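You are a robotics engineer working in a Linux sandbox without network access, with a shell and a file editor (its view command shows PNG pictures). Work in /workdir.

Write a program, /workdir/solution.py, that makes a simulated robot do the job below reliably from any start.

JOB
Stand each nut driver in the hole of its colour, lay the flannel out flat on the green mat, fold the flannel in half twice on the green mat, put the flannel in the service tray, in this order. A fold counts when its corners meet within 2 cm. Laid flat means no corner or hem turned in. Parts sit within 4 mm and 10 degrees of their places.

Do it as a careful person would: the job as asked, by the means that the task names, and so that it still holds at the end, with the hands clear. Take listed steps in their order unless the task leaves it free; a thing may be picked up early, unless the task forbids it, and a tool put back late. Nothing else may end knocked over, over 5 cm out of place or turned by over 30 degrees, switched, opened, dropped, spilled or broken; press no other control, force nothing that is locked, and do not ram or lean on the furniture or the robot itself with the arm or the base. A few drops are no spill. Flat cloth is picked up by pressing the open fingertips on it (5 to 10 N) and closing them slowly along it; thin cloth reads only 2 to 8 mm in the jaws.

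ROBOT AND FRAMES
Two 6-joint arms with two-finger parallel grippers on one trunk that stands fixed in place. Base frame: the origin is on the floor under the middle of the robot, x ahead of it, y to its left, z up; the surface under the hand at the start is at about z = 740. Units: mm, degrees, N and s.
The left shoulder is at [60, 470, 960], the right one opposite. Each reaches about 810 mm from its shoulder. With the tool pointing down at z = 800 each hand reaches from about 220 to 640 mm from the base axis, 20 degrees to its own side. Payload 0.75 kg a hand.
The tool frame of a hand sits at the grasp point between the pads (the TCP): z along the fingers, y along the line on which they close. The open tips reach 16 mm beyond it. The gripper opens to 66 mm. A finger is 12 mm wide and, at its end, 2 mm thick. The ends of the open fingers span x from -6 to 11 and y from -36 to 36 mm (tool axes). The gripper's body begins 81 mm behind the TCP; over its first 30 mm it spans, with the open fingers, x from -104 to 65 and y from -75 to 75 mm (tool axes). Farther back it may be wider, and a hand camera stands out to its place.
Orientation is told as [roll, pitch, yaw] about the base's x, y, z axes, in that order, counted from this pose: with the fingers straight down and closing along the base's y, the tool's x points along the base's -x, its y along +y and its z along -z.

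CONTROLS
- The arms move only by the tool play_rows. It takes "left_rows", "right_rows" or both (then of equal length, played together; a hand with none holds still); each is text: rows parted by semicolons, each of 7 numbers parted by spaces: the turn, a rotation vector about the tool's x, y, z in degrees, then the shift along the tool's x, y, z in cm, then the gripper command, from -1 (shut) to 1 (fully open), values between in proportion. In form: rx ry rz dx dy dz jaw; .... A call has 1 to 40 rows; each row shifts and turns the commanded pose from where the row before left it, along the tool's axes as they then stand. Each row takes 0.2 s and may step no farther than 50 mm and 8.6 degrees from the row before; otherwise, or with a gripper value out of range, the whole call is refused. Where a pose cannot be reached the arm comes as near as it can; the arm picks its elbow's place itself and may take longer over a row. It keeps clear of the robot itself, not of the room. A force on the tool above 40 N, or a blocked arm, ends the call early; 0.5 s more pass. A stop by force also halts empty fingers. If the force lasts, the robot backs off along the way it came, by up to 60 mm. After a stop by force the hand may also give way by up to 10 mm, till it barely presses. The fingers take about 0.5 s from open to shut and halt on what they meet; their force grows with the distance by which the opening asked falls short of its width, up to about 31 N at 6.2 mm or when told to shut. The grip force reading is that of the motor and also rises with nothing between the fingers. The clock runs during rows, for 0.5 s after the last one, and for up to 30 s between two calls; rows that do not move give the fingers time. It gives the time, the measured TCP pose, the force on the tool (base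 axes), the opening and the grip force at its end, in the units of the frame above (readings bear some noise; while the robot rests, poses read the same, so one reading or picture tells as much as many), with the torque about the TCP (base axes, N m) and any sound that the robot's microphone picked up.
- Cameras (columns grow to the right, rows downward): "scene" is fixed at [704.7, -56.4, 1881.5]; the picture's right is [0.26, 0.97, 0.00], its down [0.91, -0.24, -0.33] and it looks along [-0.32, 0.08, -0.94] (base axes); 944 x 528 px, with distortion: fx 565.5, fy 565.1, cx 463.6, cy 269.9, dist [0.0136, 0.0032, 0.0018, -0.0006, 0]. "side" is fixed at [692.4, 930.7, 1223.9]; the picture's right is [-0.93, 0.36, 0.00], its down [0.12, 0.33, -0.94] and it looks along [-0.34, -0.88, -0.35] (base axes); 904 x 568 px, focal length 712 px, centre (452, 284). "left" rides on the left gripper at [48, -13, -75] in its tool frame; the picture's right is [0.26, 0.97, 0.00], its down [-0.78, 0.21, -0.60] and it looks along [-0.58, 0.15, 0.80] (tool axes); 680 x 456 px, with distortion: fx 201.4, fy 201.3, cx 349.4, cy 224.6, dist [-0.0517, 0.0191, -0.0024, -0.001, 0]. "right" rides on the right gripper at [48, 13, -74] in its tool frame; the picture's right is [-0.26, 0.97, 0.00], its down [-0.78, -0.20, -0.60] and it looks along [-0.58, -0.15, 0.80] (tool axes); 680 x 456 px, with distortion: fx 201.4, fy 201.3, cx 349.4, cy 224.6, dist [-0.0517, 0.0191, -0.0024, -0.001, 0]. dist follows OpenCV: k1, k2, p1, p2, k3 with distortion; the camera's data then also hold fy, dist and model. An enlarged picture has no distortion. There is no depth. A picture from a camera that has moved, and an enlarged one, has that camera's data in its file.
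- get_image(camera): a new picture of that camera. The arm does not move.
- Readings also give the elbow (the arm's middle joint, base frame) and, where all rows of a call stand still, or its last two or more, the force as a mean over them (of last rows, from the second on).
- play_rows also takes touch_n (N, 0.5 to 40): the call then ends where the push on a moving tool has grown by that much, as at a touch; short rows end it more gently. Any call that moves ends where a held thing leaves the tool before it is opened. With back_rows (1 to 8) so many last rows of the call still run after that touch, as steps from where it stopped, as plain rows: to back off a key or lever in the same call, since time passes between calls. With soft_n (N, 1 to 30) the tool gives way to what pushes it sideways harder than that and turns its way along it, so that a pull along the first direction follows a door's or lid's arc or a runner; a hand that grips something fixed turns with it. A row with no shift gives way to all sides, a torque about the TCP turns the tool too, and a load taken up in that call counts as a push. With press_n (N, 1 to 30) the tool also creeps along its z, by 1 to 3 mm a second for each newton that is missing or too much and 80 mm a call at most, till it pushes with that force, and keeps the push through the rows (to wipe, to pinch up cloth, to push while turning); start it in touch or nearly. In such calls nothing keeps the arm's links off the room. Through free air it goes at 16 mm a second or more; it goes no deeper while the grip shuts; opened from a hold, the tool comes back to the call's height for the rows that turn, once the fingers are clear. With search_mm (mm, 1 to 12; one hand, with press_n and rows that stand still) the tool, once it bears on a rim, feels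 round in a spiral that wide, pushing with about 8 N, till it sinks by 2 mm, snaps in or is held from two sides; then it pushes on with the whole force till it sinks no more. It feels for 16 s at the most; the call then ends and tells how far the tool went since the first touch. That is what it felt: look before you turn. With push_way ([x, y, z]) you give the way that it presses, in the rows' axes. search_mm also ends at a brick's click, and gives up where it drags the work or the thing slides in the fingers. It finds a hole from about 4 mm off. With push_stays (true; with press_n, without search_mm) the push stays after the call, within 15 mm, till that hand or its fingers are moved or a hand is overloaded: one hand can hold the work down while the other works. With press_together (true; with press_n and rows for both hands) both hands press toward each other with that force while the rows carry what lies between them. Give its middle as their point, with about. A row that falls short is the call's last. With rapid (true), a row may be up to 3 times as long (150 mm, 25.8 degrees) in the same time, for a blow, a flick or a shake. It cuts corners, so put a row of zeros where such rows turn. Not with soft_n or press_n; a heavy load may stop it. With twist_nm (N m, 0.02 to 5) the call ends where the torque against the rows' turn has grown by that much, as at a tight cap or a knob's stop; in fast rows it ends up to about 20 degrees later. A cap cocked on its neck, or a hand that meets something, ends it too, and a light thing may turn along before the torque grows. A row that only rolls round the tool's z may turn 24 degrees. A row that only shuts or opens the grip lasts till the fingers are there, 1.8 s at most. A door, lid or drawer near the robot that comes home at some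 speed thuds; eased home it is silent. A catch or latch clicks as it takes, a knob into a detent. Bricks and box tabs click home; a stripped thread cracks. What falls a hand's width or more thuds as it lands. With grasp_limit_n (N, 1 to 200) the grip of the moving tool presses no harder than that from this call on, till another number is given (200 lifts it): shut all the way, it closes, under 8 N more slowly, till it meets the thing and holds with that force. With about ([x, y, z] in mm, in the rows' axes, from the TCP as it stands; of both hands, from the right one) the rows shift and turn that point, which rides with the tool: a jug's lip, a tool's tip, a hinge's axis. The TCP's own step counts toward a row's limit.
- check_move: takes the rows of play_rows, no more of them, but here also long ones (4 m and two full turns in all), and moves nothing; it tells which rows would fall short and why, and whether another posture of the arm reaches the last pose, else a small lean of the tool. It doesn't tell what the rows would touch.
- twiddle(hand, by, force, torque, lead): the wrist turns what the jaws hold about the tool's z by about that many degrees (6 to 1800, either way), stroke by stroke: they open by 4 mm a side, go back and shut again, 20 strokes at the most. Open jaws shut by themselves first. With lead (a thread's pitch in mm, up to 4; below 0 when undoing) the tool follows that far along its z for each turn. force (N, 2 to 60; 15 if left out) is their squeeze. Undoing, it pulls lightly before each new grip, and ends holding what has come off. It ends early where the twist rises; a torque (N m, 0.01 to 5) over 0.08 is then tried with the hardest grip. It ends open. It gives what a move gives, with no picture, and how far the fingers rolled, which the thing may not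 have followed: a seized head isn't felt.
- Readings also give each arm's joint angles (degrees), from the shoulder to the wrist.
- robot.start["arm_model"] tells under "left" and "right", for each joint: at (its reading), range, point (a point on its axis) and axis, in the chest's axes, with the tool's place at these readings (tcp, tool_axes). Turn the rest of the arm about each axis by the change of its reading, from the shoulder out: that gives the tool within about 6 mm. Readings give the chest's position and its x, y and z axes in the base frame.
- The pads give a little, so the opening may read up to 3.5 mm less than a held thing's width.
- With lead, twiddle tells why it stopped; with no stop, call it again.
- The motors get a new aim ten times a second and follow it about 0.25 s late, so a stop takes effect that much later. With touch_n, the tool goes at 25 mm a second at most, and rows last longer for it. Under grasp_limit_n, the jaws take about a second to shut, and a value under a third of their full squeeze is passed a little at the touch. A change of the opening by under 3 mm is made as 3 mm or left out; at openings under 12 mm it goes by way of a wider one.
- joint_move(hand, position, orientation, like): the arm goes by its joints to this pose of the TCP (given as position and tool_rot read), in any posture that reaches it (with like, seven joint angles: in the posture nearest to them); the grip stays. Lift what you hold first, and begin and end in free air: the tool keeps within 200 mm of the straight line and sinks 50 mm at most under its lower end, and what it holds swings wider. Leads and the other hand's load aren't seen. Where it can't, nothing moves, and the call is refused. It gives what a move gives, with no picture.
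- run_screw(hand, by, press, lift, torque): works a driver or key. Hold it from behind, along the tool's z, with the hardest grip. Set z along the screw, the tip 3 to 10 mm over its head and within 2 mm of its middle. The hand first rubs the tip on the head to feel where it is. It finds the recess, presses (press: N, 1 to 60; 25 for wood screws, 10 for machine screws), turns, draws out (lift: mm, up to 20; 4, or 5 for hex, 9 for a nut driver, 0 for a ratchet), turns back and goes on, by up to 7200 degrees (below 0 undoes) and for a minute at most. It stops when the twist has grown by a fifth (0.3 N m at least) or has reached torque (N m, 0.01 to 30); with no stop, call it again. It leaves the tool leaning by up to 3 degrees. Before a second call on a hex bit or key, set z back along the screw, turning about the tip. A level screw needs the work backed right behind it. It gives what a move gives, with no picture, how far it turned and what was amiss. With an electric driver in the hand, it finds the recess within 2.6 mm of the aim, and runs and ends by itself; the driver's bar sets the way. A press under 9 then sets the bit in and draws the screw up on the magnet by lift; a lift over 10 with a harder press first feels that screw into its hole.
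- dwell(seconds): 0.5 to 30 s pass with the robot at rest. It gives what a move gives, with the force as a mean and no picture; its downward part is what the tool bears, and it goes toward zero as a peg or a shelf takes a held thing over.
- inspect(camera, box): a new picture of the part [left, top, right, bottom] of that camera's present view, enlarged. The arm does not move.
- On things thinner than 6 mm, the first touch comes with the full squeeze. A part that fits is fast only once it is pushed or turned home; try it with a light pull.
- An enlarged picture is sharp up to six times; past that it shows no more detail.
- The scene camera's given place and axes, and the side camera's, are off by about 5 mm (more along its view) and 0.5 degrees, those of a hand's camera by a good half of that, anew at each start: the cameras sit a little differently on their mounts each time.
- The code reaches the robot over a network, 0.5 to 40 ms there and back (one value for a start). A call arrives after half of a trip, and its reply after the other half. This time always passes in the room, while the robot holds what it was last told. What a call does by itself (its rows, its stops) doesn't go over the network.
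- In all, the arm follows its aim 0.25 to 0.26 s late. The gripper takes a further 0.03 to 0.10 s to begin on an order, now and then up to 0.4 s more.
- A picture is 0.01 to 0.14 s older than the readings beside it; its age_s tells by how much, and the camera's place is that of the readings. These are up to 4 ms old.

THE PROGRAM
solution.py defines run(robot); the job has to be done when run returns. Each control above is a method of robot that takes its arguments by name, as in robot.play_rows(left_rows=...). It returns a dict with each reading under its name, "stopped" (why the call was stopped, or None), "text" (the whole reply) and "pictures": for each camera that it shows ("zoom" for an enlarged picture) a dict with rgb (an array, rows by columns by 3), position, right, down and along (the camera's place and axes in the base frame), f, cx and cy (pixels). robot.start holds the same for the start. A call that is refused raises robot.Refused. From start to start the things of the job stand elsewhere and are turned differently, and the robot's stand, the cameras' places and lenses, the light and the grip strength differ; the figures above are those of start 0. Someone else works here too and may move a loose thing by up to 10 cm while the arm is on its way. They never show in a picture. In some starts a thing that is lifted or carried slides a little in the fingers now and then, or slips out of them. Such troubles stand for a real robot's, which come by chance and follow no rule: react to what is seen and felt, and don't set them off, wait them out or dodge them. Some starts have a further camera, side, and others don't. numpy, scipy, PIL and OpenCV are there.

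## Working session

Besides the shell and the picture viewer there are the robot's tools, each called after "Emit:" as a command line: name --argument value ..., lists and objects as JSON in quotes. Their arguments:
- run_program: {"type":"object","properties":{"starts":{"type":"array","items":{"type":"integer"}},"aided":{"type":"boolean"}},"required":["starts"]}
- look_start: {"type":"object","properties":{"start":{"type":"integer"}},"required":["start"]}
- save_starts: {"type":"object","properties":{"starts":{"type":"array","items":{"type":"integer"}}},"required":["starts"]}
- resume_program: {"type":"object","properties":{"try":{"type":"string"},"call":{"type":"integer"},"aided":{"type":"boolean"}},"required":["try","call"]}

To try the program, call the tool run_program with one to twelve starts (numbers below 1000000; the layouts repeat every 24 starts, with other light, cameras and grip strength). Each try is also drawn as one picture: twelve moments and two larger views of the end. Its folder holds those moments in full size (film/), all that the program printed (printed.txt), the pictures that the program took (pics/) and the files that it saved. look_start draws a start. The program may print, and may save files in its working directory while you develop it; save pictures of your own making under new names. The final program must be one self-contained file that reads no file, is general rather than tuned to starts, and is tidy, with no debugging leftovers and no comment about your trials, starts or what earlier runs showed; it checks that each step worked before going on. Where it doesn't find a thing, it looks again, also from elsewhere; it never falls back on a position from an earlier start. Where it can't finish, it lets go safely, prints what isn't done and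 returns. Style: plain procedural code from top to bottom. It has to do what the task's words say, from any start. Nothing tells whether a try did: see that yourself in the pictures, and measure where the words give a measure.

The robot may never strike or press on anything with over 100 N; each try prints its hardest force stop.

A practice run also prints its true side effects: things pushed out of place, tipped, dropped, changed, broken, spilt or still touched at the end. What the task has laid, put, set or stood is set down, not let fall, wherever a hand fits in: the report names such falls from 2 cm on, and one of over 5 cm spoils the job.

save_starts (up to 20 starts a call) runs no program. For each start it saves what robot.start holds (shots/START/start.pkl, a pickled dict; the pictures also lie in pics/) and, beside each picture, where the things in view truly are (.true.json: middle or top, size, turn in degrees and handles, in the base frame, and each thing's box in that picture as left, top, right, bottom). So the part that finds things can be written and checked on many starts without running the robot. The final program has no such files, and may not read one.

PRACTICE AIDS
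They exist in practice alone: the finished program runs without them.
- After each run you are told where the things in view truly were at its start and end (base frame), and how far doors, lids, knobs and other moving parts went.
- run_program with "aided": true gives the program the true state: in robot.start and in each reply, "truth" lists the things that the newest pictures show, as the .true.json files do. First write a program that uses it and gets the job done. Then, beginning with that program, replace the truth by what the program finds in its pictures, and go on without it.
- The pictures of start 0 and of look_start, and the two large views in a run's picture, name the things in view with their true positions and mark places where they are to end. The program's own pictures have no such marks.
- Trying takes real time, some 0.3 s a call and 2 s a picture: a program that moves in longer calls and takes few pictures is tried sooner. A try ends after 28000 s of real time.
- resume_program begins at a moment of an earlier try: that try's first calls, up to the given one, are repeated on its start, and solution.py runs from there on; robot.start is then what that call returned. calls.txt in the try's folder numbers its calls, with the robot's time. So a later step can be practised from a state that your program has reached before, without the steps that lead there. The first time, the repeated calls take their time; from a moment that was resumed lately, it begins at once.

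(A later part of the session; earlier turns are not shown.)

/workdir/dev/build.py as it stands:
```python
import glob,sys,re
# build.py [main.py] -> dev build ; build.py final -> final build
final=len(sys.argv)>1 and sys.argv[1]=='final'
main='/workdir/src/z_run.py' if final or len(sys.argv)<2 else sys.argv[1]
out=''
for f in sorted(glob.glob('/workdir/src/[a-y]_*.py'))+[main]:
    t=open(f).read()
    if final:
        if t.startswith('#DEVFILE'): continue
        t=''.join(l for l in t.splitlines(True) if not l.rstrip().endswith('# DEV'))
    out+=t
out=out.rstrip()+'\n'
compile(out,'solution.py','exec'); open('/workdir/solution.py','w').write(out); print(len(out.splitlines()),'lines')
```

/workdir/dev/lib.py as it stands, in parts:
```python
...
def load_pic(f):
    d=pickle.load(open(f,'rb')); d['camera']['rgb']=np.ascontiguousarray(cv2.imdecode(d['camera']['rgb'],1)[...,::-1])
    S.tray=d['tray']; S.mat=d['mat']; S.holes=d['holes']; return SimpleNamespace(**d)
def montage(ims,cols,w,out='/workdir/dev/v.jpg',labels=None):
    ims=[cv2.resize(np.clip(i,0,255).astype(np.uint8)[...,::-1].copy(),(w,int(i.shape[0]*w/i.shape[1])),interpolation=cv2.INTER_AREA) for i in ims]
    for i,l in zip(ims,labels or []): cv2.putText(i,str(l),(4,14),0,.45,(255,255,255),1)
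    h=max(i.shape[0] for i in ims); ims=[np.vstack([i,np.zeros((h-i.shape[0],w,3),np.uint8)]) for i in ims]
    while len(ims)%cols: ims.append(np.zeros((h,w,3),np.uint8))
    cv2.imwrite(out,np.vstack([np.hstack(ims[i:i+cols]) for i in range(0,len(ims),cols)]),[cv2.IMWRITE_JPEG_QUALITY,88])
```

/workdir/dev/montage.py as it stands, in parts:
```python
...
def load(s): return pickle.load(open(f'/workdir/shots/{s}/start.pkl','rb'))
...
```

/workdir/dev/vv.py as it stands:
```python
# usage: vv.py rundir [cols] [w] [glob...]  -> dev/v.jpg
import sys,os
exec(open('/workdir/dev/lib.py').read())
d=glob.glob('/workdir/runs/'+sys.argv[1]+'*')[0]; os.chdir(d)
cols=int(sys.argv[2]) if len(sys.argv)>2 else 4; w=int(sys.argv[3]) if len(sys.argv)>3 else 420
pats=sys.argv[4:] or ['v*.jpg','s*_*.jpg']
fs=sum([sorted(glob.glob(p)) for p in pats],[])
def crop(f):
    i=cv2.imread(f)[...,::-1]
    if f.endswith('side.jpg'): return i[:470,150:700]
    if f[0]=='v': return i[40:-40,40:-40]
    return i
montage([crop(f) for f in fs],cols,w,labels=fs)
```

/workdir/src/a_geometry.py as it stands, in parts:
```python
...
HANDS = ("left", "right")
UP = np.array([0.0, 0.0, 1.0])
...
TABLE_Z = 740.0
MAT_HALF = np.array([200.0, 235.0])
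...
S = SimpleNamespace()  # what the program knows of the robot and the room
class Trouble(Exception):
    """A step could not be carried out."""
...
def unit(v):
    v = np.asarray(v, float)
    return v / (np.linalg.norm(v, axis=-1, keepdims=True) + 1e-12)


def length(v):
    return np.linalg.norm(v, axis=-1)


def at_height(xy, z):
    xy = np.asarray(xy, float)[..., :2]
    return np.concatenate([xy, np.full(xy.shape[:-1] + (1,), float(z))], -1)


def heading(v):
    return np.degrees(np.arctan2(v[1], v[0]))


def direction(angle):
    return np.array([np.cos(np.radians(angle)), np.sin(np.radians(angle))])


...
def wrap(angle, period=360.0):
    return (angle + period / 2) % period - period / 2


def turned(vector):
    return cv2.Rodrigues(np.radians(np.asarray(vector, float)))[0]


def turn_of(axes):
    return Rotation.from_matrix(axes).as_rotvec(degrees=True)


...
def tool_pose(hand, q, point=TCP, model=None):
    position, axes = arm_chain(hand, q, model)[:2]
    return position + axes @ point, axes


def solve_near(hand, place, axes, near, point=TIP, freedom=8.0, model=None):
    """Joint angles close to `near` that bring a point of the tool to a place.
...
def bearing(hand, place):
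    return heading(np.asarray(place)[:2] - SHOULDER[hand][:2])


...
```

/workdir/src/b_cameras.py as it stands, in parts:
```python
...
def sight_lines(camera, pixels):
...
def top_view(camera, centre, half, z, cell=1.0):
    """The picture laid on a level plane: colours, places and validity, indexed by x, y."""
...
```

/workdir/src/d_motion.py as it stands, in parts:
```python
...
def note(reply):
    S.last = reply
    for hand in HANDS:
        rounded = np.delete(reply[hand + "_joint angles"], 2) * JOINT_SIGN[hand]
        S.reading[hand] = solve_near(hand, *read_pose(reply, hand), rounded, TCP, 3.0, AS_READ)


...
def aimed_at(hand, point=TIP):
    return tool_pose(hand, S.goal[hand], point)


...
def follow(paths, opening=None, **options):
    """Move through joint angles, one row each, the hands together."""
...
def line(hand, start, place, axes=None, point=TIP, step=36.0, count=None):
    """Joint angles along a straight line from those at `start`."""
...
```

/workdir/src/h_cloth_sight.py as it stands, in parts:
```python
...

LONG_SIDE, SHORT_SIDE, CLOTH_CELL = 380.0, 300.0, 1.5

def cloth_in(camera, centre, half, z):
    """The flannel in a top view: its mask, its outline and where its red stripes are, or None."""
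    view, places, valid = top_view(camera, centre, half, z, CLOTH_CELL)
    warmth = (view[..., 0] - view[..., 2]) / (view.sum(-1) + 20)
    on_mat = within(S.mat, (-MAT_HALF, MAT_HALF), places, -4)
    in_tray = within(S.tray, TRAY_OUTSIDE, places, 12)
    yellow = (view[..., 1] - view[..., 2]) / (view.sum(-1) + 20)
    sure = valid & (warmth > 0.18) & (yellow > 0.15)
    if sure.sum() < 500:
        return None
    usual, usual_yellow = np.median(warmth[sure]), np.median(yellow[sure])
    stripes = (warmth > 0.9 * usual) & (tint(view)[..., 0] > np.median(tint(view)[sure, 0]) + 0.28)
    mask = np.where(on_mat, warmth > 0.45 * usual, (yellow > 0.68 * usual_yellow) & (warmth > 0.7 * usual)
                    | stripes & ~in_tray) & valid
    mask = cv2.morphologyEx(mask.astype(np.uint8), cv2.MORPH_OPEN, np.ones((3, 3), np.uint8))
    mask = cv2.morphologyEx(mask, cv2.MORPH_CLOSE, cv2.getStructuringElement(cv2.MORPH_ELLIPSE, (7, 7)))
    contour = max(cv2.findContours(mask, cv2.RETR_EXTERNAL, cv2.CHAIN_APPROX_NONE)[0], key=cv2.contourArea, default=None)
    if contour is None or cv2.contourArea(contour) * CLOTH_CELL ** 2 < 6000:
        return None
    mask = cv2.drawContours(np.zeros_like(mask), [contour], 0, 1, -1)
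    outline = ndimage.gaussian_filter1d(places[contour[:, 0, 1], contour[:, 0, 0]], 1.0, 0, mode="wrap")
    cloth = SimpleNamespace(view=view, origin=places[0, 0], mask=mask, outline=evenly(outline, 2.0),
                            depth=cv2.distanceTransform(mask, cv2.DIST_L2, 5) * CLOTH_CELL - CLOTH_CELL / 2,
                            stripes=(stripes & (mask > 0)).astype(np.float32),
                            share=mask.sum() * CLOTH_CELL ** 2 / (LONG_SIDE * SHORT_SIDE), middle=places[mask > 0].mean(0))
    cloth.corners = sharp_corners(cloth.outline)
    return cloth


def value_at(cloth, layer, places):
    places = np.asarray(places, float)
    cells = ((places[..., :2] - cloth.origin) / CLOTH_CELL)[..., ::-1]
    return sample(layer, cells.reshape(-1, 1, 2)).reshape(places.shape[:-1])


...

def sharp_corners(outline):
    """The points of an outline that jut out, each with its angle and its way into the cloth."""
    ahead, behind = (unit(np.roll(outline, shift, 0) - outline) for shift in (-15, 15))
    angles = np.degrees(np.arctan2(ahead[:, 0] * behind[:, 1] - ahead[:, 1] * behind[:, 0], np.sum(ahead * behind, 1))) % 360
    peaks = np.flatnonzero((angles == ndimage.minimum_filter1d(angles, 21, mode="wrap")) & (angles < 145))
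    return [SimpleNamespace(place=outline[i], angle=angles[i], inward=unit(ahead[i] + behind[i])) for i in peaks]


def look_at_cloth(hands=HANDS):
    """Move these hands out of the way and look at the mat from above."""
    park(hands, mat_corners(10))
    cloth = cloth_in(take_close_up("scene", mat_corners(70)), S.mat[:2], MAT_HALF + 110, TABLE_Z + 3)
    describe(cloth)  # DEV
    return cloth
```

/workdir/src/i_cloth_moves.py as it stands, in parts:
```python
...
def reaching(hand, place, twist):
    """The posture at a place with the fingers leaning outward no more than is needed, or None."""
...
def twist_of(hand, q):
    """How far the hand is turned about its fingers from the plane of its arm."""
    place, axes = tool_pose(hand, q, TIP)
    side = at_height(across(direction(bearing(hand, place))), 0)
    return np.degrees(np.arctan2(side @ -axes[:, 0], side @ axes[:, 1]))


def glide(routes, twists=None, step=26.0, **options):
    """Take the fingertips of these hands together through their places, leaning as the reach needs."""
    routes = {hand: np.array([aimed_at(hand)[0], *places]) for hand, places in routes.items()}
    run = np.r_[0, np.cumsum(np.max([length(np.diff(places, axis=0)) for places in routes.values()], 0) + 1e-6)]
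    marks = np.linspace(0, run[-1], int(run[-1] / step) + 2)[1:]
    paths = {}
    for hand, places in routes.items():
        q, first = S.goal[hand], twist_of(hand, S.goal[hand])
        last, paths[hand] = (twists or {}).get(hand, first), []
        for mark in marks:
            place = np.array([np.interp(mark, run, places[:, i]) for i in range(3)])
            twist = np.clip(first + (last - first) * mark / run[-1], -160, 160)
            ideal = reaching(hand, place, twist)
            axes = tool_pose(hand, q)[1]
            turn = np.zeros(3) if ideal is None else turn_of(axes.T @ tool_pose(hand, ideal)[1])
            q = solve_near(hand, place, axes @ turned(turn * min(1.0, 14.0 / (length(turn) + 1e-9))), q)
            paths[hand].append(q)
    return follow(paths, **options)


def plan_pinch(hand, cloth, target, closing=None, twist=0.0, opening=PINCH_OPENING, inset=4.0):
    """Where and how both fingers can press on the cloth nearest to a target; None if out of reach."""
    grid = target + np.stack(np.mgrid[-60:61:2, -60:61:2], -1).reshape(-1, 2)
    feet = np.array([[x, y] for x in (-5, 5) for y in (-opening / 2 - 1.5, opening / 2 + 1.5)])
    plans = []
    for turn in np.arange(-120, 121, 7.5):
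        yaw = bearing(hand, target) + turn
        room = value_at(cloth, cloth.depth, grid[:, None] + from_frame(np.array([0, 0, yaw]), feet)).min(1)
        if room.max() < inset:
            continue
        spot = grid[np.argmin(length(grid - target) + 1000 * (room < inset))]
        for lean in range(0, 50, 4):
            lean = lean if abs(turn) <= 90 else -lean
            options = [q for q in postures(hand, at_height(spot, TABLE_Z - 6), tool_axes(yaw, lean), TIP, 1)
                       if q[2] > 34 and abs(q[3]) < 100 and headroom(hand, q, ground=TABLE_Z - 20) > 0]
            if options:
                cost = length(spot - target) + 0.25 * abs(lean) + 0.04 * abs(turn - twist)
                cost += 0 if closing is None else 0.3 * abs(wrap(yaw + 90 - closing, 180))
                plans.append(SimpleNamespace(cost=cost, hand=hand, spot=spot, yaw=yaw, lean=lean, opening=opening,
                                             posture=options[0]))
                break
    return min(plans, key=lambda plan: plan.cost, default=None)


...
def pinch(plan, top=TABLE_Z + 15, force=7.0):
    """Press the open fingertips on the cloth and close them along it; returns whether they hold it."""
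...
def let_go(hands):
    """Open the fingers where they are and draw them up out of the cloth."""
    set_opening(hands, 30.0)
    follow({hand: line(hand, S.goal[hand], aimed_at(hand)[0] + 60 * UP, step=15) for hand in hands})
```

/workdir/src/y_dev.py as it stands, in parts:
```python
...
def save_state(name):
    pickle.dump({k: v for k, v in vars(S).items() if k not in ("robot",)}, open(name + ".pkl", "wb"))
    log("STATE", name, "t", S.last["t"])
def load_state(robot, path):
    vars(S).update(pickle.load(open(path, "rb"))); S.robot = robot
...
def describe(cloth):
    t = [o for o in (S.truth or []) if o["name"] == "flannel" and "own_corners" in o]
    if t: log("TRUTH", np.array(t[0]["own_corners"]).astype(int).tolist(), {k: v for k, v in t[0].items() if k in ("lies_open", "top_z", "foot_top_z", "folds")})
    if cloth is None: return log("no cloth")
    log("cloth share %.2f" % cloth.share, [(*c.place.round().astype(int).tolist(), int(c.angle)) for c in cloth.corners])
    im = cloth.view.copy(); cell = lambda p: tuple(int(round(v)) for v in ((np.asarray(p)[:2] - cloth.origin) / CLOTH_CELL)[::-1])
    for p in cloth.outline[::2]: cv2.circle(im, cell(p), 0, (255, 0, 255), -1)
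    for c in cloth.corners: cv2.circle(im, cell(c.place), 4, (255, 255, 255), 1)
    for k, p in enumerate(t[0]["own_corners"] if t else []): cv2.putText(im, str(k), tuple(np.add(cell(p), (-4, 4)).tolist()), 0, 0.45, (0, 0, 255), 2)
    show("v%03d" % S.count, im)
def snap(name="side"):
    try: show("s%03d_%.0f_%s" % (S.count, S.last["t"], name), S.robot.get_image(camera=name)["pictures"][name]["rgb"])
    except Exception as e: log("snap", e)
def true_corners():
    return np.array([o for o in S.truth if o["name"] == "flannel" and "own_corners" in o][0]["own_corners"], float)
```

View /workdir/dev/v.jpg

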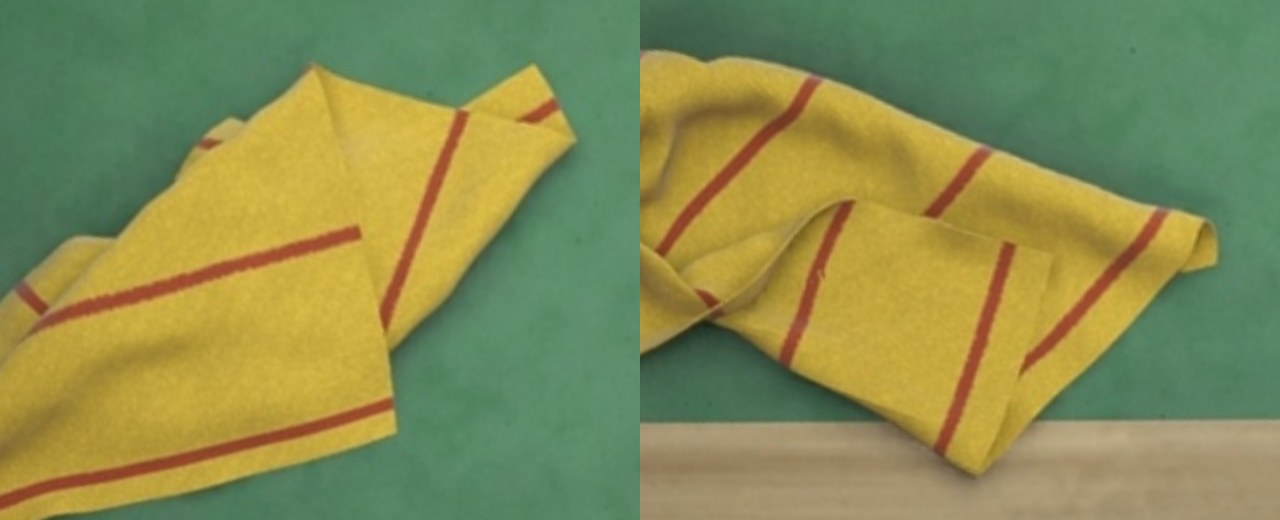

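```bash
cd /workdir && python3 - <<'E'
p='src/h_cloth_sight.py'; s=open(p).read()
a=s.index("def sharp_corners"); b=s.index("def look_at_cloth")
s=s[:a]+'''def sharp_corners(cloth):
    """The points of the outline that jut out, each matched with the looks of a true corner."""
    outline = cloth.outline
    ahead, behind = (unit(np.roll(outline, shift, 0) - outline) for shift in (-12, 12))
    angles = np.degrees(np.arctan2(ahead[:, 0] * behind[:, 1] - ahead[:, 1] * behind[:, 0], np.sum(ahead * behind, 1))) % 360
    peaks = np.flatnonzero((angles == ndimage.minimum_filter1d(angles, 17, mode="wrap")) & (angles < 145))
    return [match_corner(cloth, outline[i], heading(ahead[i]) + angles[i] / 2, angles[i]) for i in peaks]


def match_corner(cloth, place, inward, angle):
    """Fit two square edges, with a stripe beside the short one; `long` is the long one's heading."""
    steps = np.arange(4.0, 35.0, 5.0)
    row = lambda offset: np.stack([np.full(len(steps), offset), steps], -1)
    inside, outside = (np.vstack([row(offset), row(offset)[:, ::-1]]) for offset in (3.0, -3.0))
    places = place + np.stack(np.mgrid[-6:7:1.5, -6:7:1.5], -1).reshape(-1, 1, 2)
    best = SimpleNamespace(place=place, inward=inward, angle=angle, long=inward, likeness=0.0)
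    for turn in np.arange(-20, 21, 4):
        for side in (-1, 1):
            axes = np.array([direction(inward + turn + 45 * side), direction(inward + turn - 45 * side)])
            seen = lambda layer, points: value_at(cloth, layer, places + points @ axes).mean(1)
            stripe = np.max([seen(cloth.stripes, row(offset)) for offset in HEM + np.array([-3, 0, 3])], 0)
            likeness = (seen(cloth.mask, inside) * (1 - seen(cloth.mask, outside))) ** 2 * (0.3 + 0.7 * stripe)
            if likeness.max() > max(best.likeness, 0.2):
                fitted = places[likeness > likeness.max() - 0.02, 0].mean(0)
                best = SimpleNamespace(place=fitted, inward=inward + turn, angle=angle, long=inward + turn + 45 * side,
                                       likeness=likeness.max())
    return best


'''+s[b:]
s=s.replace("cloth.corners = sharp_corners(cloth.outline)","cloth.corners = sharp_corners(cloth)")
s=s.replace("mask=mask, outline","mask=mask.astype(np.float32), outline")
s=s.replace("LONG_SIDE, SHORT_SIDE, CLOTH_CELL = 380.0, 300.0, 1.5","LONG_SIDE, SHORT_SIDE, HEM, CLOTH_CELL = 380.0, 300.0, 17.0, 1.5")
open(p,'w').write(s)
p='src/y_dev.py'; s=open(p).read()
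s=s.replace("int(c.angle)) for c","int(c.angle), round(float(c.likeness), 2)) for c")
s=s.replace("    for c in cloth.corners: cv2.circle(im, cell(c.place), 4, (255, 255, 255), 1)\n","""    for c in cloth.corners:
        cv2.circle(im, cell(c.place), 4, (255, 255, 255), 1)
        if c.likeness > 0.3: cv2.line(im, cell(c.place), cell(c.place + 40 * c.likeness * direction(c.long)), (0, 255, 255), 2)
""")
open(p,'w').write(s)
E
cat > dev/tc.py <<'E'
import sys,os
exec(open('/workdir/dev/lib.py').read())
os.makedirs('/tmp/tc',exist_ok=True); os.chdir('/tmp/tc'); ims=[]
log=print
for k,f in enumerate(sys.argv[1:]):
    d=load_pic('/workdir/'+f); S.truth=d.truth; S.count=k; t=time.time()
    describe(cloth_in(d.camera,S.mat[:2],MAT_HALF+110,TABLE_Z+3)); ims.append(cv2.imread('v%03d.jpg'%k)[40:-40,40:-40,::-1])
print(time.time()-t)
montage(ims,4,400)
E
python3 dev/tc.py runs/012*/c*.pkl runs/014*/c*.pkl
```

```text
TRUTH [[483, -144, 743], [396, -236, 744], [305, -163, 741], [476, -35, 741]] {'top_z': 822.0, 'lies_open': 0.19}
cloth share 0.21 [(305, -166, 97, 0.9), (351, -190, 127, 0.0), (387, -239, 107, 0.9), (455, -228, 112, 0.24), (483, -150, 62, 0.0), (485, -43, 110, 0.29), (454, -6, 131, 0.0), (373, -32, 125, 0.0), (320, -120, 131, 0.42)]
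TRUTH [[361, 18, 741], [546, -52, 741], [556, -326, 755], [389, -134, 744]] {'top_z': 780.0, 'lies_open': 0.36}
cloth share 0.39 [(520, -283, 127, 0.0), (591, -333, 70, 0.35), (547, -49, 109, 0.94), (397, 42, 115, 0.38), (363, 20, 96, 0.58), (364, -94, 120, 0.0)]
TRUTH [[504, -131, 741], [584, -238, 746], [268, -315, 745], [489, -352, 748]] {'top_z': 794.0, 'lies_open': 0.29}
cloth share 0.32 [(267, -325, 56, 0.0), (542, -375, 132, 0.41), (598, -226, 136, 0.0), (507, -128, 95, 0.5)]
TRUTH [[347, 114, 776], [485, -134, 742], [285, -352, 747], [543, -119, 741]] {'top_z': 776.0, 'lies_open': 0.49}
cloth share 0.53 [(294, -357, 67, 0.0), (546, -120, 110, 0.74), (359, 123, 107, 0.41), (309, 110, 35, 0.0), (309, 50, 72, 0.24)]
TRUTH [[559, -82, 751], [613, -335, 741], [593, -359, 741], [561, -2, 741]] {'top_z': 793.0, 'lies_open': 0.38}
cloth share 0.43 [(466, -388, 91, 1.0), (551, -373, 128, 0.0), (627, -361, 92, 0.35), (671, -120, 108, 0.4), (557, 2, 86, 0.31)]
0.09826993942260742
```

```bash
cd /workdir && python3 - <<'E'
p='src/i_cloth_moves.py'; s=open(p).read()
a=s.index("def glide"); b=s.index("def plan_pinch")
s=s[:a]+'''def glide(routes, yaws=None, step=26.0, **options):
    """Take the fingertips of these hands together through their places, leaning as the reach needs."""
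    routes = {hand: np.array([aimed_at(hand)[0], *places]) for hand, places in routes.items()}
    run = np.r_[0, np.cumsum(np.max([length(np.diff(places, axis=0)) for places in routes.values()], 0) + 1e-6)]
    spins = {}
    for hand, places in routes.items():
        first, outward = bearing(hand, places[0]) + twist_of(hand, S.goal[hand]), bearing(hand, places[-1])
        spins[hand] = first, outward + np.clip(wrap((yaws or {}).get(hand, first) - outward), -155, 155)
    count = int(max(run[-1] / step, *(abs(last - first) / 7 for first, last in spins.values()))) + 1
    paths = {}
    for hand, places in routes.items():
        q, paths[hand] = S.goal[hand], []
        for share in np.arange(1, count + 1) / count:
            place = np.array([np.interp(share * run[-1], run, places[:, i]) for i in range(3)])
            twist = np.interp(share, (0, 1), spins[hand]) - bearing(hand, place)
            ideal, axes = reaching(hand, place, np.clip(twist, -160, 160)), tool_pose(hand, q)[1]
            turn = np.zeros(3) if ideal is None else turn_of(axes.T @ tool_pose(hand, ideal)[1])
            q = solve_near(hand, place, axes @ turned(turn * min(1.0, 14.0 / (length(turn) + 1e-9))), q)
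            paths[hand].append(q)
    return follow(paths, **options)


def abreast(middle, way, span, height):
    """Places for the two hands, a span apart along a heading from the right hand to the left."""
    return {hand: at_height(middle + side * span / 2 * direction(way), TABLE_Z + height)
            for hand, side in zip(HANDS, (1, -1))}


def through(*stations):
    return {hand: [station[hand] for station in stations] for hand in stations[0]}


def span_of(where=now_at):
    return length(where("left")[0] - where("right")[0])


def stretch(middle, way, height):
    """Part the hands till the cloth between them holds them back; returns their span."""
    while span_of(aimed_at) - span_of() < 9 and span_of() < 450:
        if glide(through(abreast(middle, way, span_of(aimed_at) + 14, height))):
            break
    return span_of()


'''+s[b:]
open(p,'w').write(s)
E
cat > dev/c4.py <<'E'
def nearest(cloth, k): return min(cloth.corners, key=lambda c: length(c.place - true_corners()[k, :2]))
def lift(): return {h: aimed_at(h)[0] + 130 * UP for h in HANDS}
def run(robot):
    load_state(robot, "/workdir/runs/013_start0/diag.pkl"); note(robot.start)
    cloth = look_at_cloth(["right"])
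    c = nearest(cloth, 3); plan = plan_pinch("right", cloth, c.place, opening=28); log(pinch(plan))
    d = span_of(aimed_at) - 10
    mid = np.array([560, -160.])
    glide(through(lift(), abreast(mid, 90, min(d, 240), 390)), {"left": -86, "right": plan.yaw + 90 - c.inward - 20}); 
    span = stretch(mid, 90, 390) - 4; log("SPAN", span); snap()
    glide(through(*[abreast(mid + [x, 0], 90, span, h) for x, h in ((0, 360), (-60, 320), (-270, 90))])); snap()
    let_go(["right"]); cloth = look_at_cloth(["right"]); save_state("short")
    c = nearest(cloth, 1); plan = plan_pinch("right", cloth, c.place, opening=28); log(pinch(plan))
    mid = np.array([290, -128.])
    glide(through(lift(), abreast(mid + [100, 0], 90, min(span_of(aimed_at), 300), 340)), {"left": -86 - 120, "right": plan.yaw + 90 - c.long})
    span = stretch(mid + [100, 0], 90, 340) - 4; log("SPAN", span); snap()
    glide(through(*[abreast(mid + [x, 0], 90, span, h) for x, h in ((-30, 310), (-10, 280), (50, 245), (250, 40))])); snap()
    let_go(HANDS); cloth = look_at_cloth(); save_state("reverse")
E
python3 dev/build.py dev/c4.py
```

```text
1540 lines
```

Emit:
resume_program --try "runs/013_start0" --call 218 --aided true

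```text
start 0: the program ran to its end; ended at 437 s after 68 calls; force stops 0; side effects: none; picture: runs/015_start0/film.png
truly, at the start (base frame, mm): service tray middle [413.0, 282.0, 769.0], turned -90.0 degrees; red nut driver middle [393.0, 213.0, 756.0], turned -90.0 degrees; orange nut driver middle [393.0, 397.0, 756.0], turned -90.0 degrees; yellow nut driver middle [393.0, 167.0, 756.0], turned -90.0 degrees; green nut driver middle [393.0, 305.0, 756.0], turned -90.0 degrees; blue nut driver middle [394.0, 351.0, 756.0], turned -90.0 degrees; black nut driver middle [393.0, 259.0, 756.0], turned -90.0 degrees; flannel middle [411.0, -124.0, 763.0], its own corners [[483.0, -144.0, 743.0], [396.0, -236.0, 744.0], [305.0, -163.0, 741.0], [476.0, -35.0, 741.0]], 19% lying open; green mat top [440.0, -128.0, 740.0], turned -90.0 degrees; service tray top [392.0, 282.0, 746.0], turned -90.0 degrees
truly, at the end (base frame, mm): service tray middle [412.0, 284.0, 769.0], turned -90.0 degrees; red nut driver middle [532.0, 413.0, 813.0], turned 95.0 degrees; orange nut driver middle [532.0, 361.0, 813.0], turned 89.0 degrees; yellow nut driver middle [532.0, 309.0, 813.0], turned 91.0 degrees; green nut driver middle [532.0, 257.0, 813.0], turned 90.0 degrees; blue nut driver middle [532.0, 205.0, 813.0], turned 90.0 degrees; black nut driver middle [534.0, 155.0, 813.0], turned 94.0 degrees; flannel middle [361.0, 94.0, 765.0], its own corners [[519.0, 50.0, 741.0], [344.0, 159.0, 753.0], [421.0, -64.0, 752.0], [303.0, 102.0, 741.0]], 27% lying open; green mat top [440.0, -128.0, 740.0], turned -90.0 degrees; service tray top [391.0, 284.0, 746.0], turned -90.0 degrees; folded blue work t-shirt middle [463.0, 621.0, 769.0], turned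 -89.0 degrees; folded blue work t-shirt middle [480.0, 626.0, 749.0], turned -91.0 degrees
```

```bash
cd /workdir && python3 dev/vv.py 015 4 420; cut -c1-200 runs/015*/log.txt | grep -v " n[013] "
```

```text
   pic c040_scenez
TRUTH [[347, 114, 776], [485, -134, 742], [285, -352, 747], [543, -119, 741]] {'top_z': 776.0, 'lies_open': 0.49}
cloth share 0.53 [(291, -356, 66, 0.0), (547, -121, 108, 0.83), (360, 123, 105, 0.41), (303, 108, 30, 0.0), (309, 49, 65, 0.25), (286, -290, 138, 0.0)]
[  10  354.5] n19  | r [ 521.1 -107.4  772.6] e[-4.1  1.1 -2.4] q[36 59 44  5 73  0] F[2 2 2] w27.4 g0 
[  18  358.5] n7  | r [ 523.7 -110.9  740.5] e[-1.5 -2.4 -0.5] q[36 62 45  5 70  0] F[-8 -6  6] w27.4 g0 
[  27  362.0] n11 {'press_n': 7.0} | r [ 525.7 -107.8  740.1] e[ 0.5  0.7 -0.9] q[36 63 44  5 70  0] F[-12  -8   9] w2.0 g18 
pinch [ 525.2 -108.5] yaw 36 lean 4 at [ 525.7 -107.8  740.1]
True
[  46  369.6] n21  | l [ 559.3  -37.1 1124.1] e[-0.7  2.9 -5.9] q[-47  38  38   3  42  38] F[-12  12  -6] w2.0 g8 | r [ 560.2 -279.  1123.9] e[ 0.2  1.  -6.1] q[18 26 39  6 94 84] F[-1  0 -4] w1.7 g18
SPAN 331.86437641830423
[  68  379.3] n16  | l [287.4   3.9 825.7] e[-2.6 -2.1 -4.3] q[-65  42  69   1  69  20] F[  6 -12  -3] w1.7 g8 | r [ 290.8 -324.   832.1] e[0.8 1.9 2.1] q[ 29   0 135   5  46  95] F[2 1 3] w1.7 g17 
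[  71  380.4] n2  | r [ 290.1 -324.6  831.7] e[0.1 1.3 1.7] q[ 29   0 135   5  46  95] F[0 1 2] w29.7 g0 
[  74  381.9] n5  | r [ 289.5 -325.8  891.5] e[-0.5  0.1  1.5] q[ 29  -8 130   5  59  95] F[-1  0 -5] w29.7 g0 
[  78  385.1] n13  | r [ 249.7 -469.   993.1] e[-0.3  1.   3.1] q[ -2 -31 128   5  83  -3] F[5 2 3] w29.7 g0 
   pic c041_scenez
TRUTH [[303, 4, 763], [427, 42, 741], [546, -270, 742], [303, -305, 752]] {'top_z': 836.0, 'lies_open': 0.58}
cloth share 0.69 [(268, -324, 98, 0.28), (547, -272, 96, 1.0), (428, 44, 105, 1.0), (299, 16, 93, 0.58), (252, -22, 93, 0.33)]
STATE short t 385.1
[  88  390.1] n22  | r [425.2  19.3 771.8] e[-2.3 -0.2 -3.2] q[52 63 38  2 73 20] F[3 2 2] w26.7 g0 
[  96  394.9] n7  | r [426.5  16.7 741.3] e[-1.  -2.8  0.3] q[52 66 38  2 71 21] F[-5 -6  2] w26.7 g0 
[  97  395.6] n11 {'press_n': 7.0} | r [426.5  16.6 741.1] e[-1.  -2.9  0.1] q[52 66 38  2 71 20] F[-6 -9  4] w26.7 g0 fell short
      TEXT right hand out of reach, approached as far as the arm can: row 1 (row 1: the arm would meet the robot's body; short by 0.0 mm and 0.0 degrees) right joints allow a turn about the tool's z o
joint move refused it found no way there; nothing moved
pinch [427.5  19.5] yaw 32 lean 8 at [426.5  16.6 741.1]
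False
[ 114  402.8] n18  | l [ 390.9  -50.2 1073.4] e[ 0.9 -0.  -6.6] q[-59  34  39   2  76 146] F[  8 -16   6] w2.0 g8 | r [ 389.7 -204.2 1079.3] e[-0.3  1.7 -0.7] q[ 36  13  66   5 102 119] F[8 8 4] w0.0 
SPAN 458.6277200427812
[ 158  424.0] n21  | l [538.6  99.8 790.4] e[-1.4 -1.5 10.4] q[-39  59  42   2  73 152] F[-12   8  11] w1.7 g8 | r [ 538.6 -356.7  778.8] e[-1.4  0.7 -1.2] q[11 40 82  5 60 94] F[-10  -2   0] w0.0 g24
[ 163  425.2] n2  | l [539.1  95.3 791.1] e[-0.9 -6.  11.1] q[-39  59  42   2  72 153] F[-4  1 10] w29.0 g0 | r [ 541.2 -357.1  778.3] e[ 1.2  0.3 -1.7] q[10 40 81  6 59 93] F[-4  1  1] w30.0 g0 
[ 166  426.7] n5  | l [537.6 104.3 827.8] e[ -2.4   3.  -12.2] q[-38  58  37   2  81 153] F[ 0  1 -4] w29.7 g0 | r [ 538.3 -359.   833.7] e[-1.7 -1.7 -6.3] q[10 35 79  5 67 94] F[-1  1 -4] w30.0 g0 
[ 171  433.6] n32  | l [250.5 468.5 994.8] e[ 0.5 -1.5  4.8] q[ -1 -32 129   1  81  -2] F[4 0 4] w29.7 g0 
[ 175  437.3] n16  | r [ 250.6 -469.9  993.6] e[0.6 0.1 3.6] q[ -3 -31 128   6  83  -3] F[4 0 3] w30.0 g0 
   pic c042_scenez
TRUTH [[519, 50, 741], [344, 159, 753], [421, -64, 752], [303, 102, 741]] {'top_z': 798.0, 'lies_open': 0.27}
cloth share 0.30 [(256, 98, 77, 0.26), (421, -65, 91, 0.98), (522, 51, 98, 0.91), (533, 107, 87, 0.33), (474, 134, 142, 0.0), (266, 173, 90, 0.29)]
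STATE reverse t 437.3
```

View /workdir/dev/v.jpg

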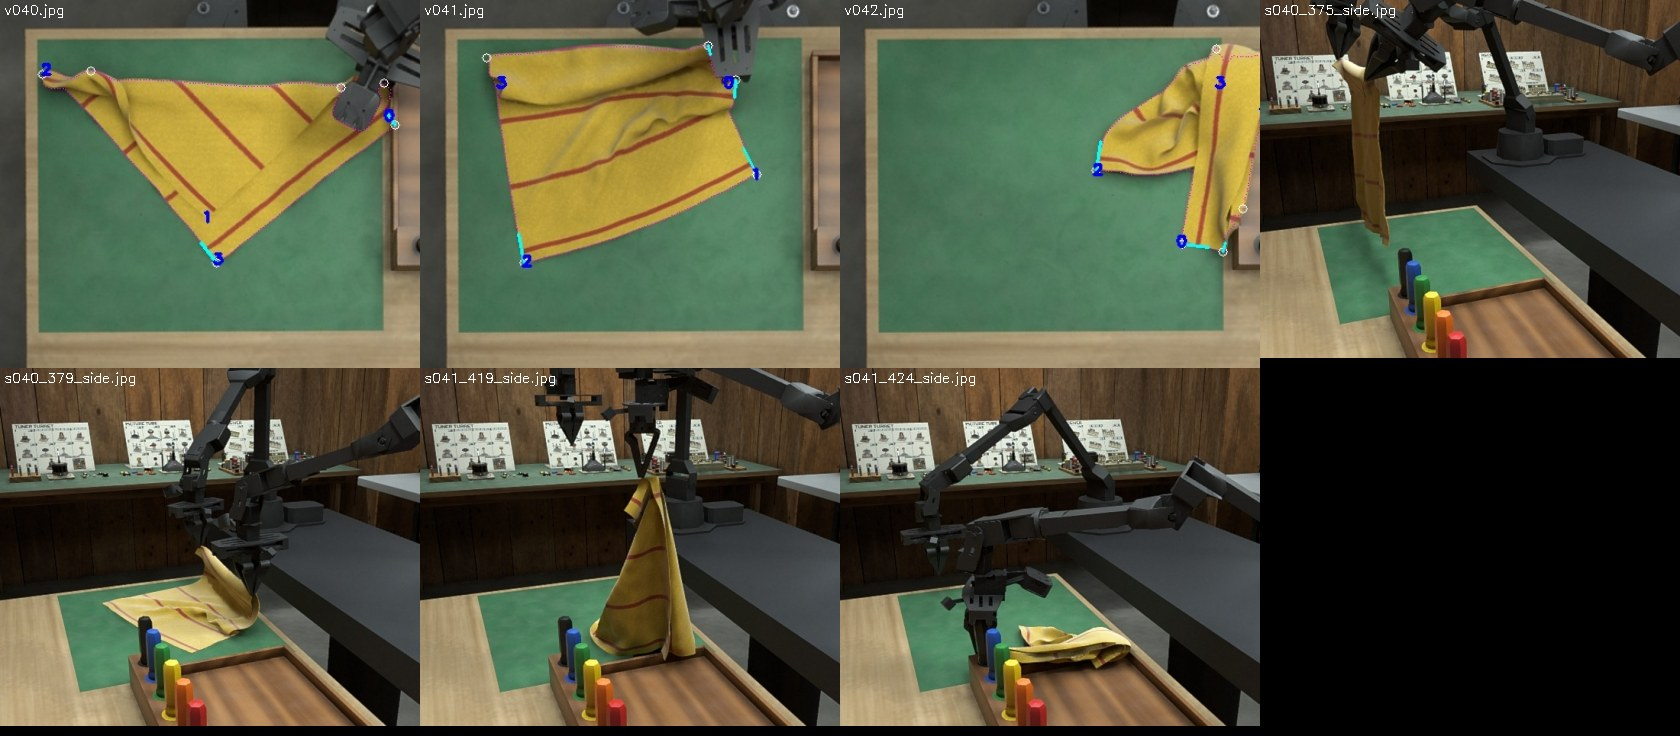

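```bash
cd /workdir && grep -n " n[013] " runs/015*/log.txt | sed -n 6,18p | cut -c1-190; python3 - <<'E'
exec(open('/workdir/dev/lib.py').read())
d=load_pic('runs/015_start0/c041_scenez.pkl'); c=d.camera
print([ {k:v for k,v in o.items() if k not in('box',)} for o in d.truth if o['name']=='flannel'][:1])
v=top_view(c,np.array([400,-140]),np.array([180,220]),743,0.5)[0]
a=cv2.imread('runs/015_start0/s040_375_side.jpg')[...,::-1][:450,200:750]
montage([v,a],2,800)
E
```

```text
13:[  33  364.8] n0 {'joints': 1} | r [ 523.1 -110.5  749.3] e[ -2.7  -2.7 -12.7] q[36 61 45  5 71  0] F[-11  -7   0] w2.0 g18 
16:[  48  370.3] n1  | l [ 560.4  -34.7 1118.1] e[  0.4  -1.7 -11.9] q[-46  37  40   2  40  38] F[ 12 -16   6] w2.0 g8 | r [ 560.8 -285.5 1124.3] e[ 0.8  1.5 -5.7] q[17 25 41  6 93 83] F[16 
17:[  50  371.0] n1  | l [ 559.2  -27.5 1116.7] e[ -0.8  -1.5 -13.3] q[-46  37  41   2  42  39] F[ 7 -7 -1] w2.0 g8 | r [ 561.2 -293.2 1124.8] e[ 1.1  0.8 -5.2] q[16 25 42  6 93 82] F[12  4 
18:[  51  371.7] n1  | l [ 558.8  -20.2 1118.6] e[ -1.2  -1.2 -11.4] q[-46  37  39   2  46  39] F[-8  8 -6] w2.0 g8 | r [ 559.2 -300.3 1128.6] e[-0.8  0.7 -1.4] q[16 26 38  6 96 82] F[-13  -
19:[  52  372.4] n1  | l [ 560.4  -13.2 1119.7] e[  0.4  -1.2 -10.3] q[-45  36  41   2  45  39] F[ 14 -14   6] w2.0 g8 | r [ 560.4 -306.9 1124.2] e[ 0.4  1.1 -5.8] q[15 26 39  6 96 81] F[16 
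20:[  54  373.1] n1  | l [ 558.9   -6.3 1118.5] e[ -1.1  -1.3 -11.5] q[-45  35  40   2  48  40] F[-5  4 -6] w2.0 g8 | r [ 561.  -313.7 1124. ] e[ 1.   1.3 -6. ] q[14 25 40  6 96 81] F[15  4 
21:[  55  374.0] n1  | l [ 557.2    0.9 1124.9] e[-2.8 -1.1 -5.1] q[-44  35  38   2  52  40] F[-13  10  -8] w2.0 g8 | r [ 560.9 -319.7 1124.7] e[ 0.9  2.3 -5.3] q[14 25 41  6 96 80] F[12  4 
22:[  57  374.7] n1  | l [ 558.3    4.2 1119.2] e[ -1.7  -4.8 -10.8] q[-44  35  39   2  52  41] F[ 13 -15   7] w1.7 g8 | r [ 558.1 -325.2 1128.7] e[-1.9  3.8 -1.3] q[13 26 38  6 98 79] F[-14
23:[  59  375.4] n1  | l [ 553.3    8.8 1123.7] e[-6.7 -7.2 -6.3] q[-44  35  38   1  54  41] F[-11   8  -8] w1.7 g7 | r [ 556.9 -327.1 1128. ] e[-3.1  8.9 -2. ] q[13 26 38  6 99 78] F[3 4 2]
34:[  90  390.8] n1  | r [425.   18.6 771.1] e[-2.5 -0.9 -3.9] q[52 63 37  2 74 20] F[-11 -14   2] w26.7 g0 
35:[  91  391.5] n1  | r [426.9  19.3 770.3] e[-0.6 -0.2 -4.7] q[52 63 37  2 73 21] F[ 7  8 -1] w26.7 g0 
36:[  92  392.2] n1  | r [425.8  17.3 767.3] e[-1.8 -2.2 -7.7] q[52 63 38  2 73 20] F[ 4  6 -4] w26.7 g0 
37:[  93  392.9] n1  | r [429.2  20.5 775.4] e[1.7 1.  0.4] q[52 63 38  2 72 21] F[ 7 10 -3] w26.7 g0 
[{'name': 'flannel', 'centre': [352.0, -143.0, 753.0], 'corners': [[279.0, 8.0, 801.0], [268.0, -316.0, 742.0], [546.0, -270.0, 742.0], [427.0, 42.0, 741.0]], 'top_z': 836.0, 'own_corners': [[303.0, 4.0, 763.0], [427.0, 42.0, 741.0], [546.0, -270.0, 742.0], [303.0, -305.0, 752.0]], 'lies_open': 0.58}]
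```

View /workdir/dev/v.jpg

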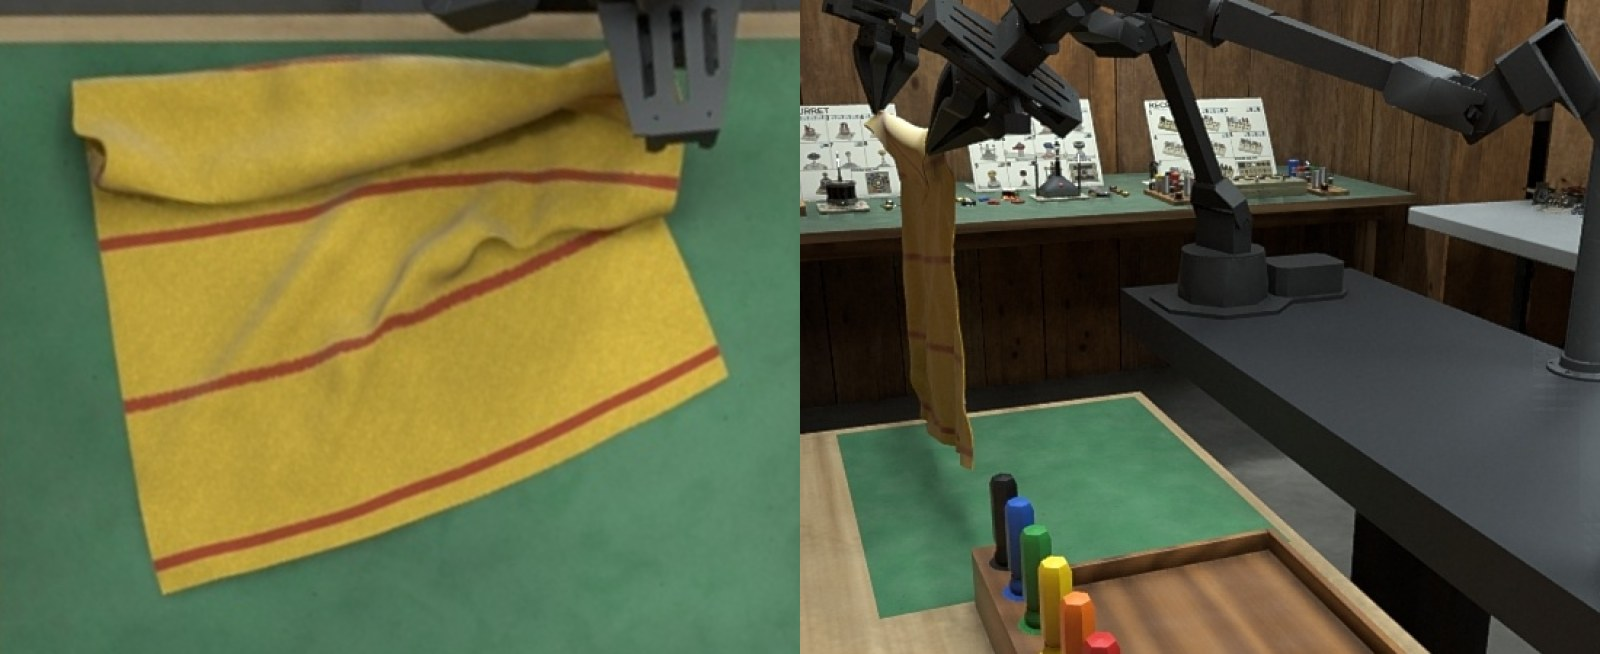

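```bash
cd /workdir && python3 - <<'E'
exec(open('/workdir/dev/lib.py').read())
st=pickle.load(open('shots/0/start.pkl','rb')); c=st['pictures']['side']
for px,y in (((317,321),25),((288,105),9),((287,300),-343),((253,78),-327),((305,240),25),((303,178),25),((310,300),25)):
    r=sight_lines(c,[px])[0]; print(px,c['position']+r*(y-c['position'][1])/r[1])
E
grep -n "379.3\|375.4" runs/015_start0/calls.txt
```

```text
(317, 321) [544.1  25.  835.6]
(288, 105) [ 558.1    9.  1124. ]
(287, 300) [ 537. -343.  729.]
(253, 78) [ 562.7 -327.  1133.2]
(305, 240) [552.1  25.  952.5]
(303, 178) [ 548.8   25.  1034.5]
(310, 300) [551.5  25.  867.7]
237:237 375.4 s play_rows
238:238 375.4 s get_image
239:239 379.3 s play_rows
240:240 379.3 s get_image
```

```bash
cd /workdir && grep -n "385.1" runs/015_start0/calls.txt
cat > dev/c5.py <<'E'
def nearest(cloth, k): return min(cloth.corners, key=lambda c: length(c.place - true_corners()[k, :2]))
def lift(): return {h: aimed_at(h)[0] + 130 * UP for h in HANDS}
def both(cloth, ks, opening):
    cs = dict(zip(HANDS, [nearest(cloth, k) for k in ks])); plans = {}
    for h in HANDS:
        plans[h] = plan_pinch(h, cloth, cs[h].place, opening=opening)
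        if not pinch(plans[h]): raise Trouble("no hold")
    way = heading(cs["left"].place - cs["right"].place)
    return {h: plans[h].yaw + 90 - way for h in HANDS}
def run(robot):
    load_state(robot, "/workdir/runs/015_start0/short.pkl"); note(robot.start)
    let_go(["left"]); cloth = look_at_cloth()
    yaws = both(cloth, (1, 2), 28)
    mid = np.array([250, -128.])
    glide(through(lift(), abreast(mid + [60, 0], 90, 270, 390)), yaws)
    span = stretch(mid + [60, 0], 90, 390) - 8; log("SPAN", span); snap()
    glide(through(*[abreast(mid + [x, 0], 90, span, h) for x, h in ((0, 370), (20, 340), (80, 310), (300, 80))]), step=18); snap()
    let_go(HANDS); cloth = look_at_cloth(); save_state("reverse")
    yaws = both(cloth, (0, 3), 28)
    mid = np.array([630, -110.])
    glide(through(lift(), abreast(mid + [-60, 0], 90, 270, 380)), yaws)
    span = stretch(mid + [-60, 0], 90, 380) - 8; log("SPAN", span); snap(); save_state("hung")
    glide(through(*[abreast(mid + [x, 0], 90, span, h) for x, h in ((20, 370), (0, 340), (-50, 310), (-340, 25), (-360, 10))]), step=18); snap()
    save_state("down")
    let_go(HANDS); cloth = look_at_cloth(); save_state("flat")
E
python3 dev/build.py dev/c5.py
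```

```text
243:243 385.1 s play_rows
244:244 385.1 s inspect
1547 lines
```

Emit:
resume_program --try "runs/015_start0" --call 244 --aided true

```text
start 0: the program crashed; ended at 430 s after 22 calls; force stops 0; side effects: flannel is still touched; picture: runs/016_start0/film.png
truly, at the start (base frame, mm): service tray middle [413.0, 282.0, 769.0], turned -90.0 degrees; red nut driver middle [393.0, 213.0, 756.0], turned -90.0 degrees; orange nut driver middle [393.0, 397.0, 756.0], turned -90.0 degrees; yellow nut driver middle [393.0, 167.0, 756.0], turned -90.0 degrees; green nut driver middle [393.0, 305.0, 756.0], turned -90.0 degrees; blue nut driver middle [394.0, 351.0, 756.0], turned -90.0 degrees; black nut driver middle [393.0, 259.0, 756.0], turned -90.0 degrees; flannel middle [411.0, -124.0, 763.0], its own corners [[483.0, -144.0, 743.0], [396.0, -236.0, 744.0], [305.0, -163.0, 741.0], [476.0, -35.0, 741.0]], 19% lying open; green mat top [440.0, -128.0, 740.0], turned -90.0 degrees; service tray top [392.0, 282.0, 746.0], turned -90.0 degrees
truly, at the end (base frame, mm): service tray middle [413.0, 282.0, 769.0], turned -90.0 degrees; red nut driver middle [533.0, 411.0, 813.0], turned 95.0 degrees; orange nut driver middle [532.0, 360.0, 813.0], turned 89.0 degrees; yellow nut driver middle [533.0, 307.0, 813.0], turned 91.0 degrees; green nut driver middle [533.0, 255.0, 813.0], turned 90.0 degrees; blue nut driver middle [533.0, 203.0, 813.0], turned 91.0 degrees; black nut driver middle [534.0, 152.0, 813.0], turned 91.0 degrees; flannel middle [354.0, -134.0, 746.0], its own corners [[292.0, 7.0, 743.0], [423.0, 41.0, 741.0], [552.0, -246.0, 742.0], [313.0, -301.0, 751.0]], 60% lying open; green mat top [440.0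, -128.0, 740.0], turned -90.0 degrees; service tray top [392.0, 282.0, 746.0], turned -90.0 degrees
Traceback (most recent call last):
  File "solution.py", line 1535, in run
    yaws = both(cloth, (1, 2), 28)
  File "solution.py", line 1529, in both
    if not pinch(plans[h]): raise Trouble("no hold")
                            ^^^^^^^^^^^^^^^^^^^^^^^^
<run_path>.Trouble: no hold
```

```bash
cd /workdir && python3 dev/vv.py 016 4 420; cut -c1-200 runs/016*/log.txt | grep -v "^\[.*[0-9] $"
```

```text
   pic c042_scenez
TRUTH [[300, 3, 743], [427, 42, 741], [546, -270, 742], [303, -306, 751]] {'top_z': 775.0, 'lies_open': 0.61}
cloth share 0.70 [(267, -323, 97, 0.26), (547, -272, 96, 1.0), (428, 44, 106, 1.0), (255, 19, 94, 0.72)]
pinch [413.5  23.5] yaw -64 lean 0 at [416.9  19.8 742.5]
pinch [ 531.1 -254.4] yaw 22 lean 0 at [ 533.1 -251.8  739.6]
[ 151  429.4] n3  | r [ 528.9 -254.2  751.6] e[ -4.2  -2.4 -10. ] q[23 48 72  5 61  0] F[-2  0 -1] w0.0 g0 stopped in row 3 (right hand): the held thing left the tool; the commanded pose is now the me
      TEXT right joints allow a turn about the tool's z of: [170.0, -170.0] stopped in row 3 (right hand): the held thing left the tool; the commanded pose is now the measured one
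```

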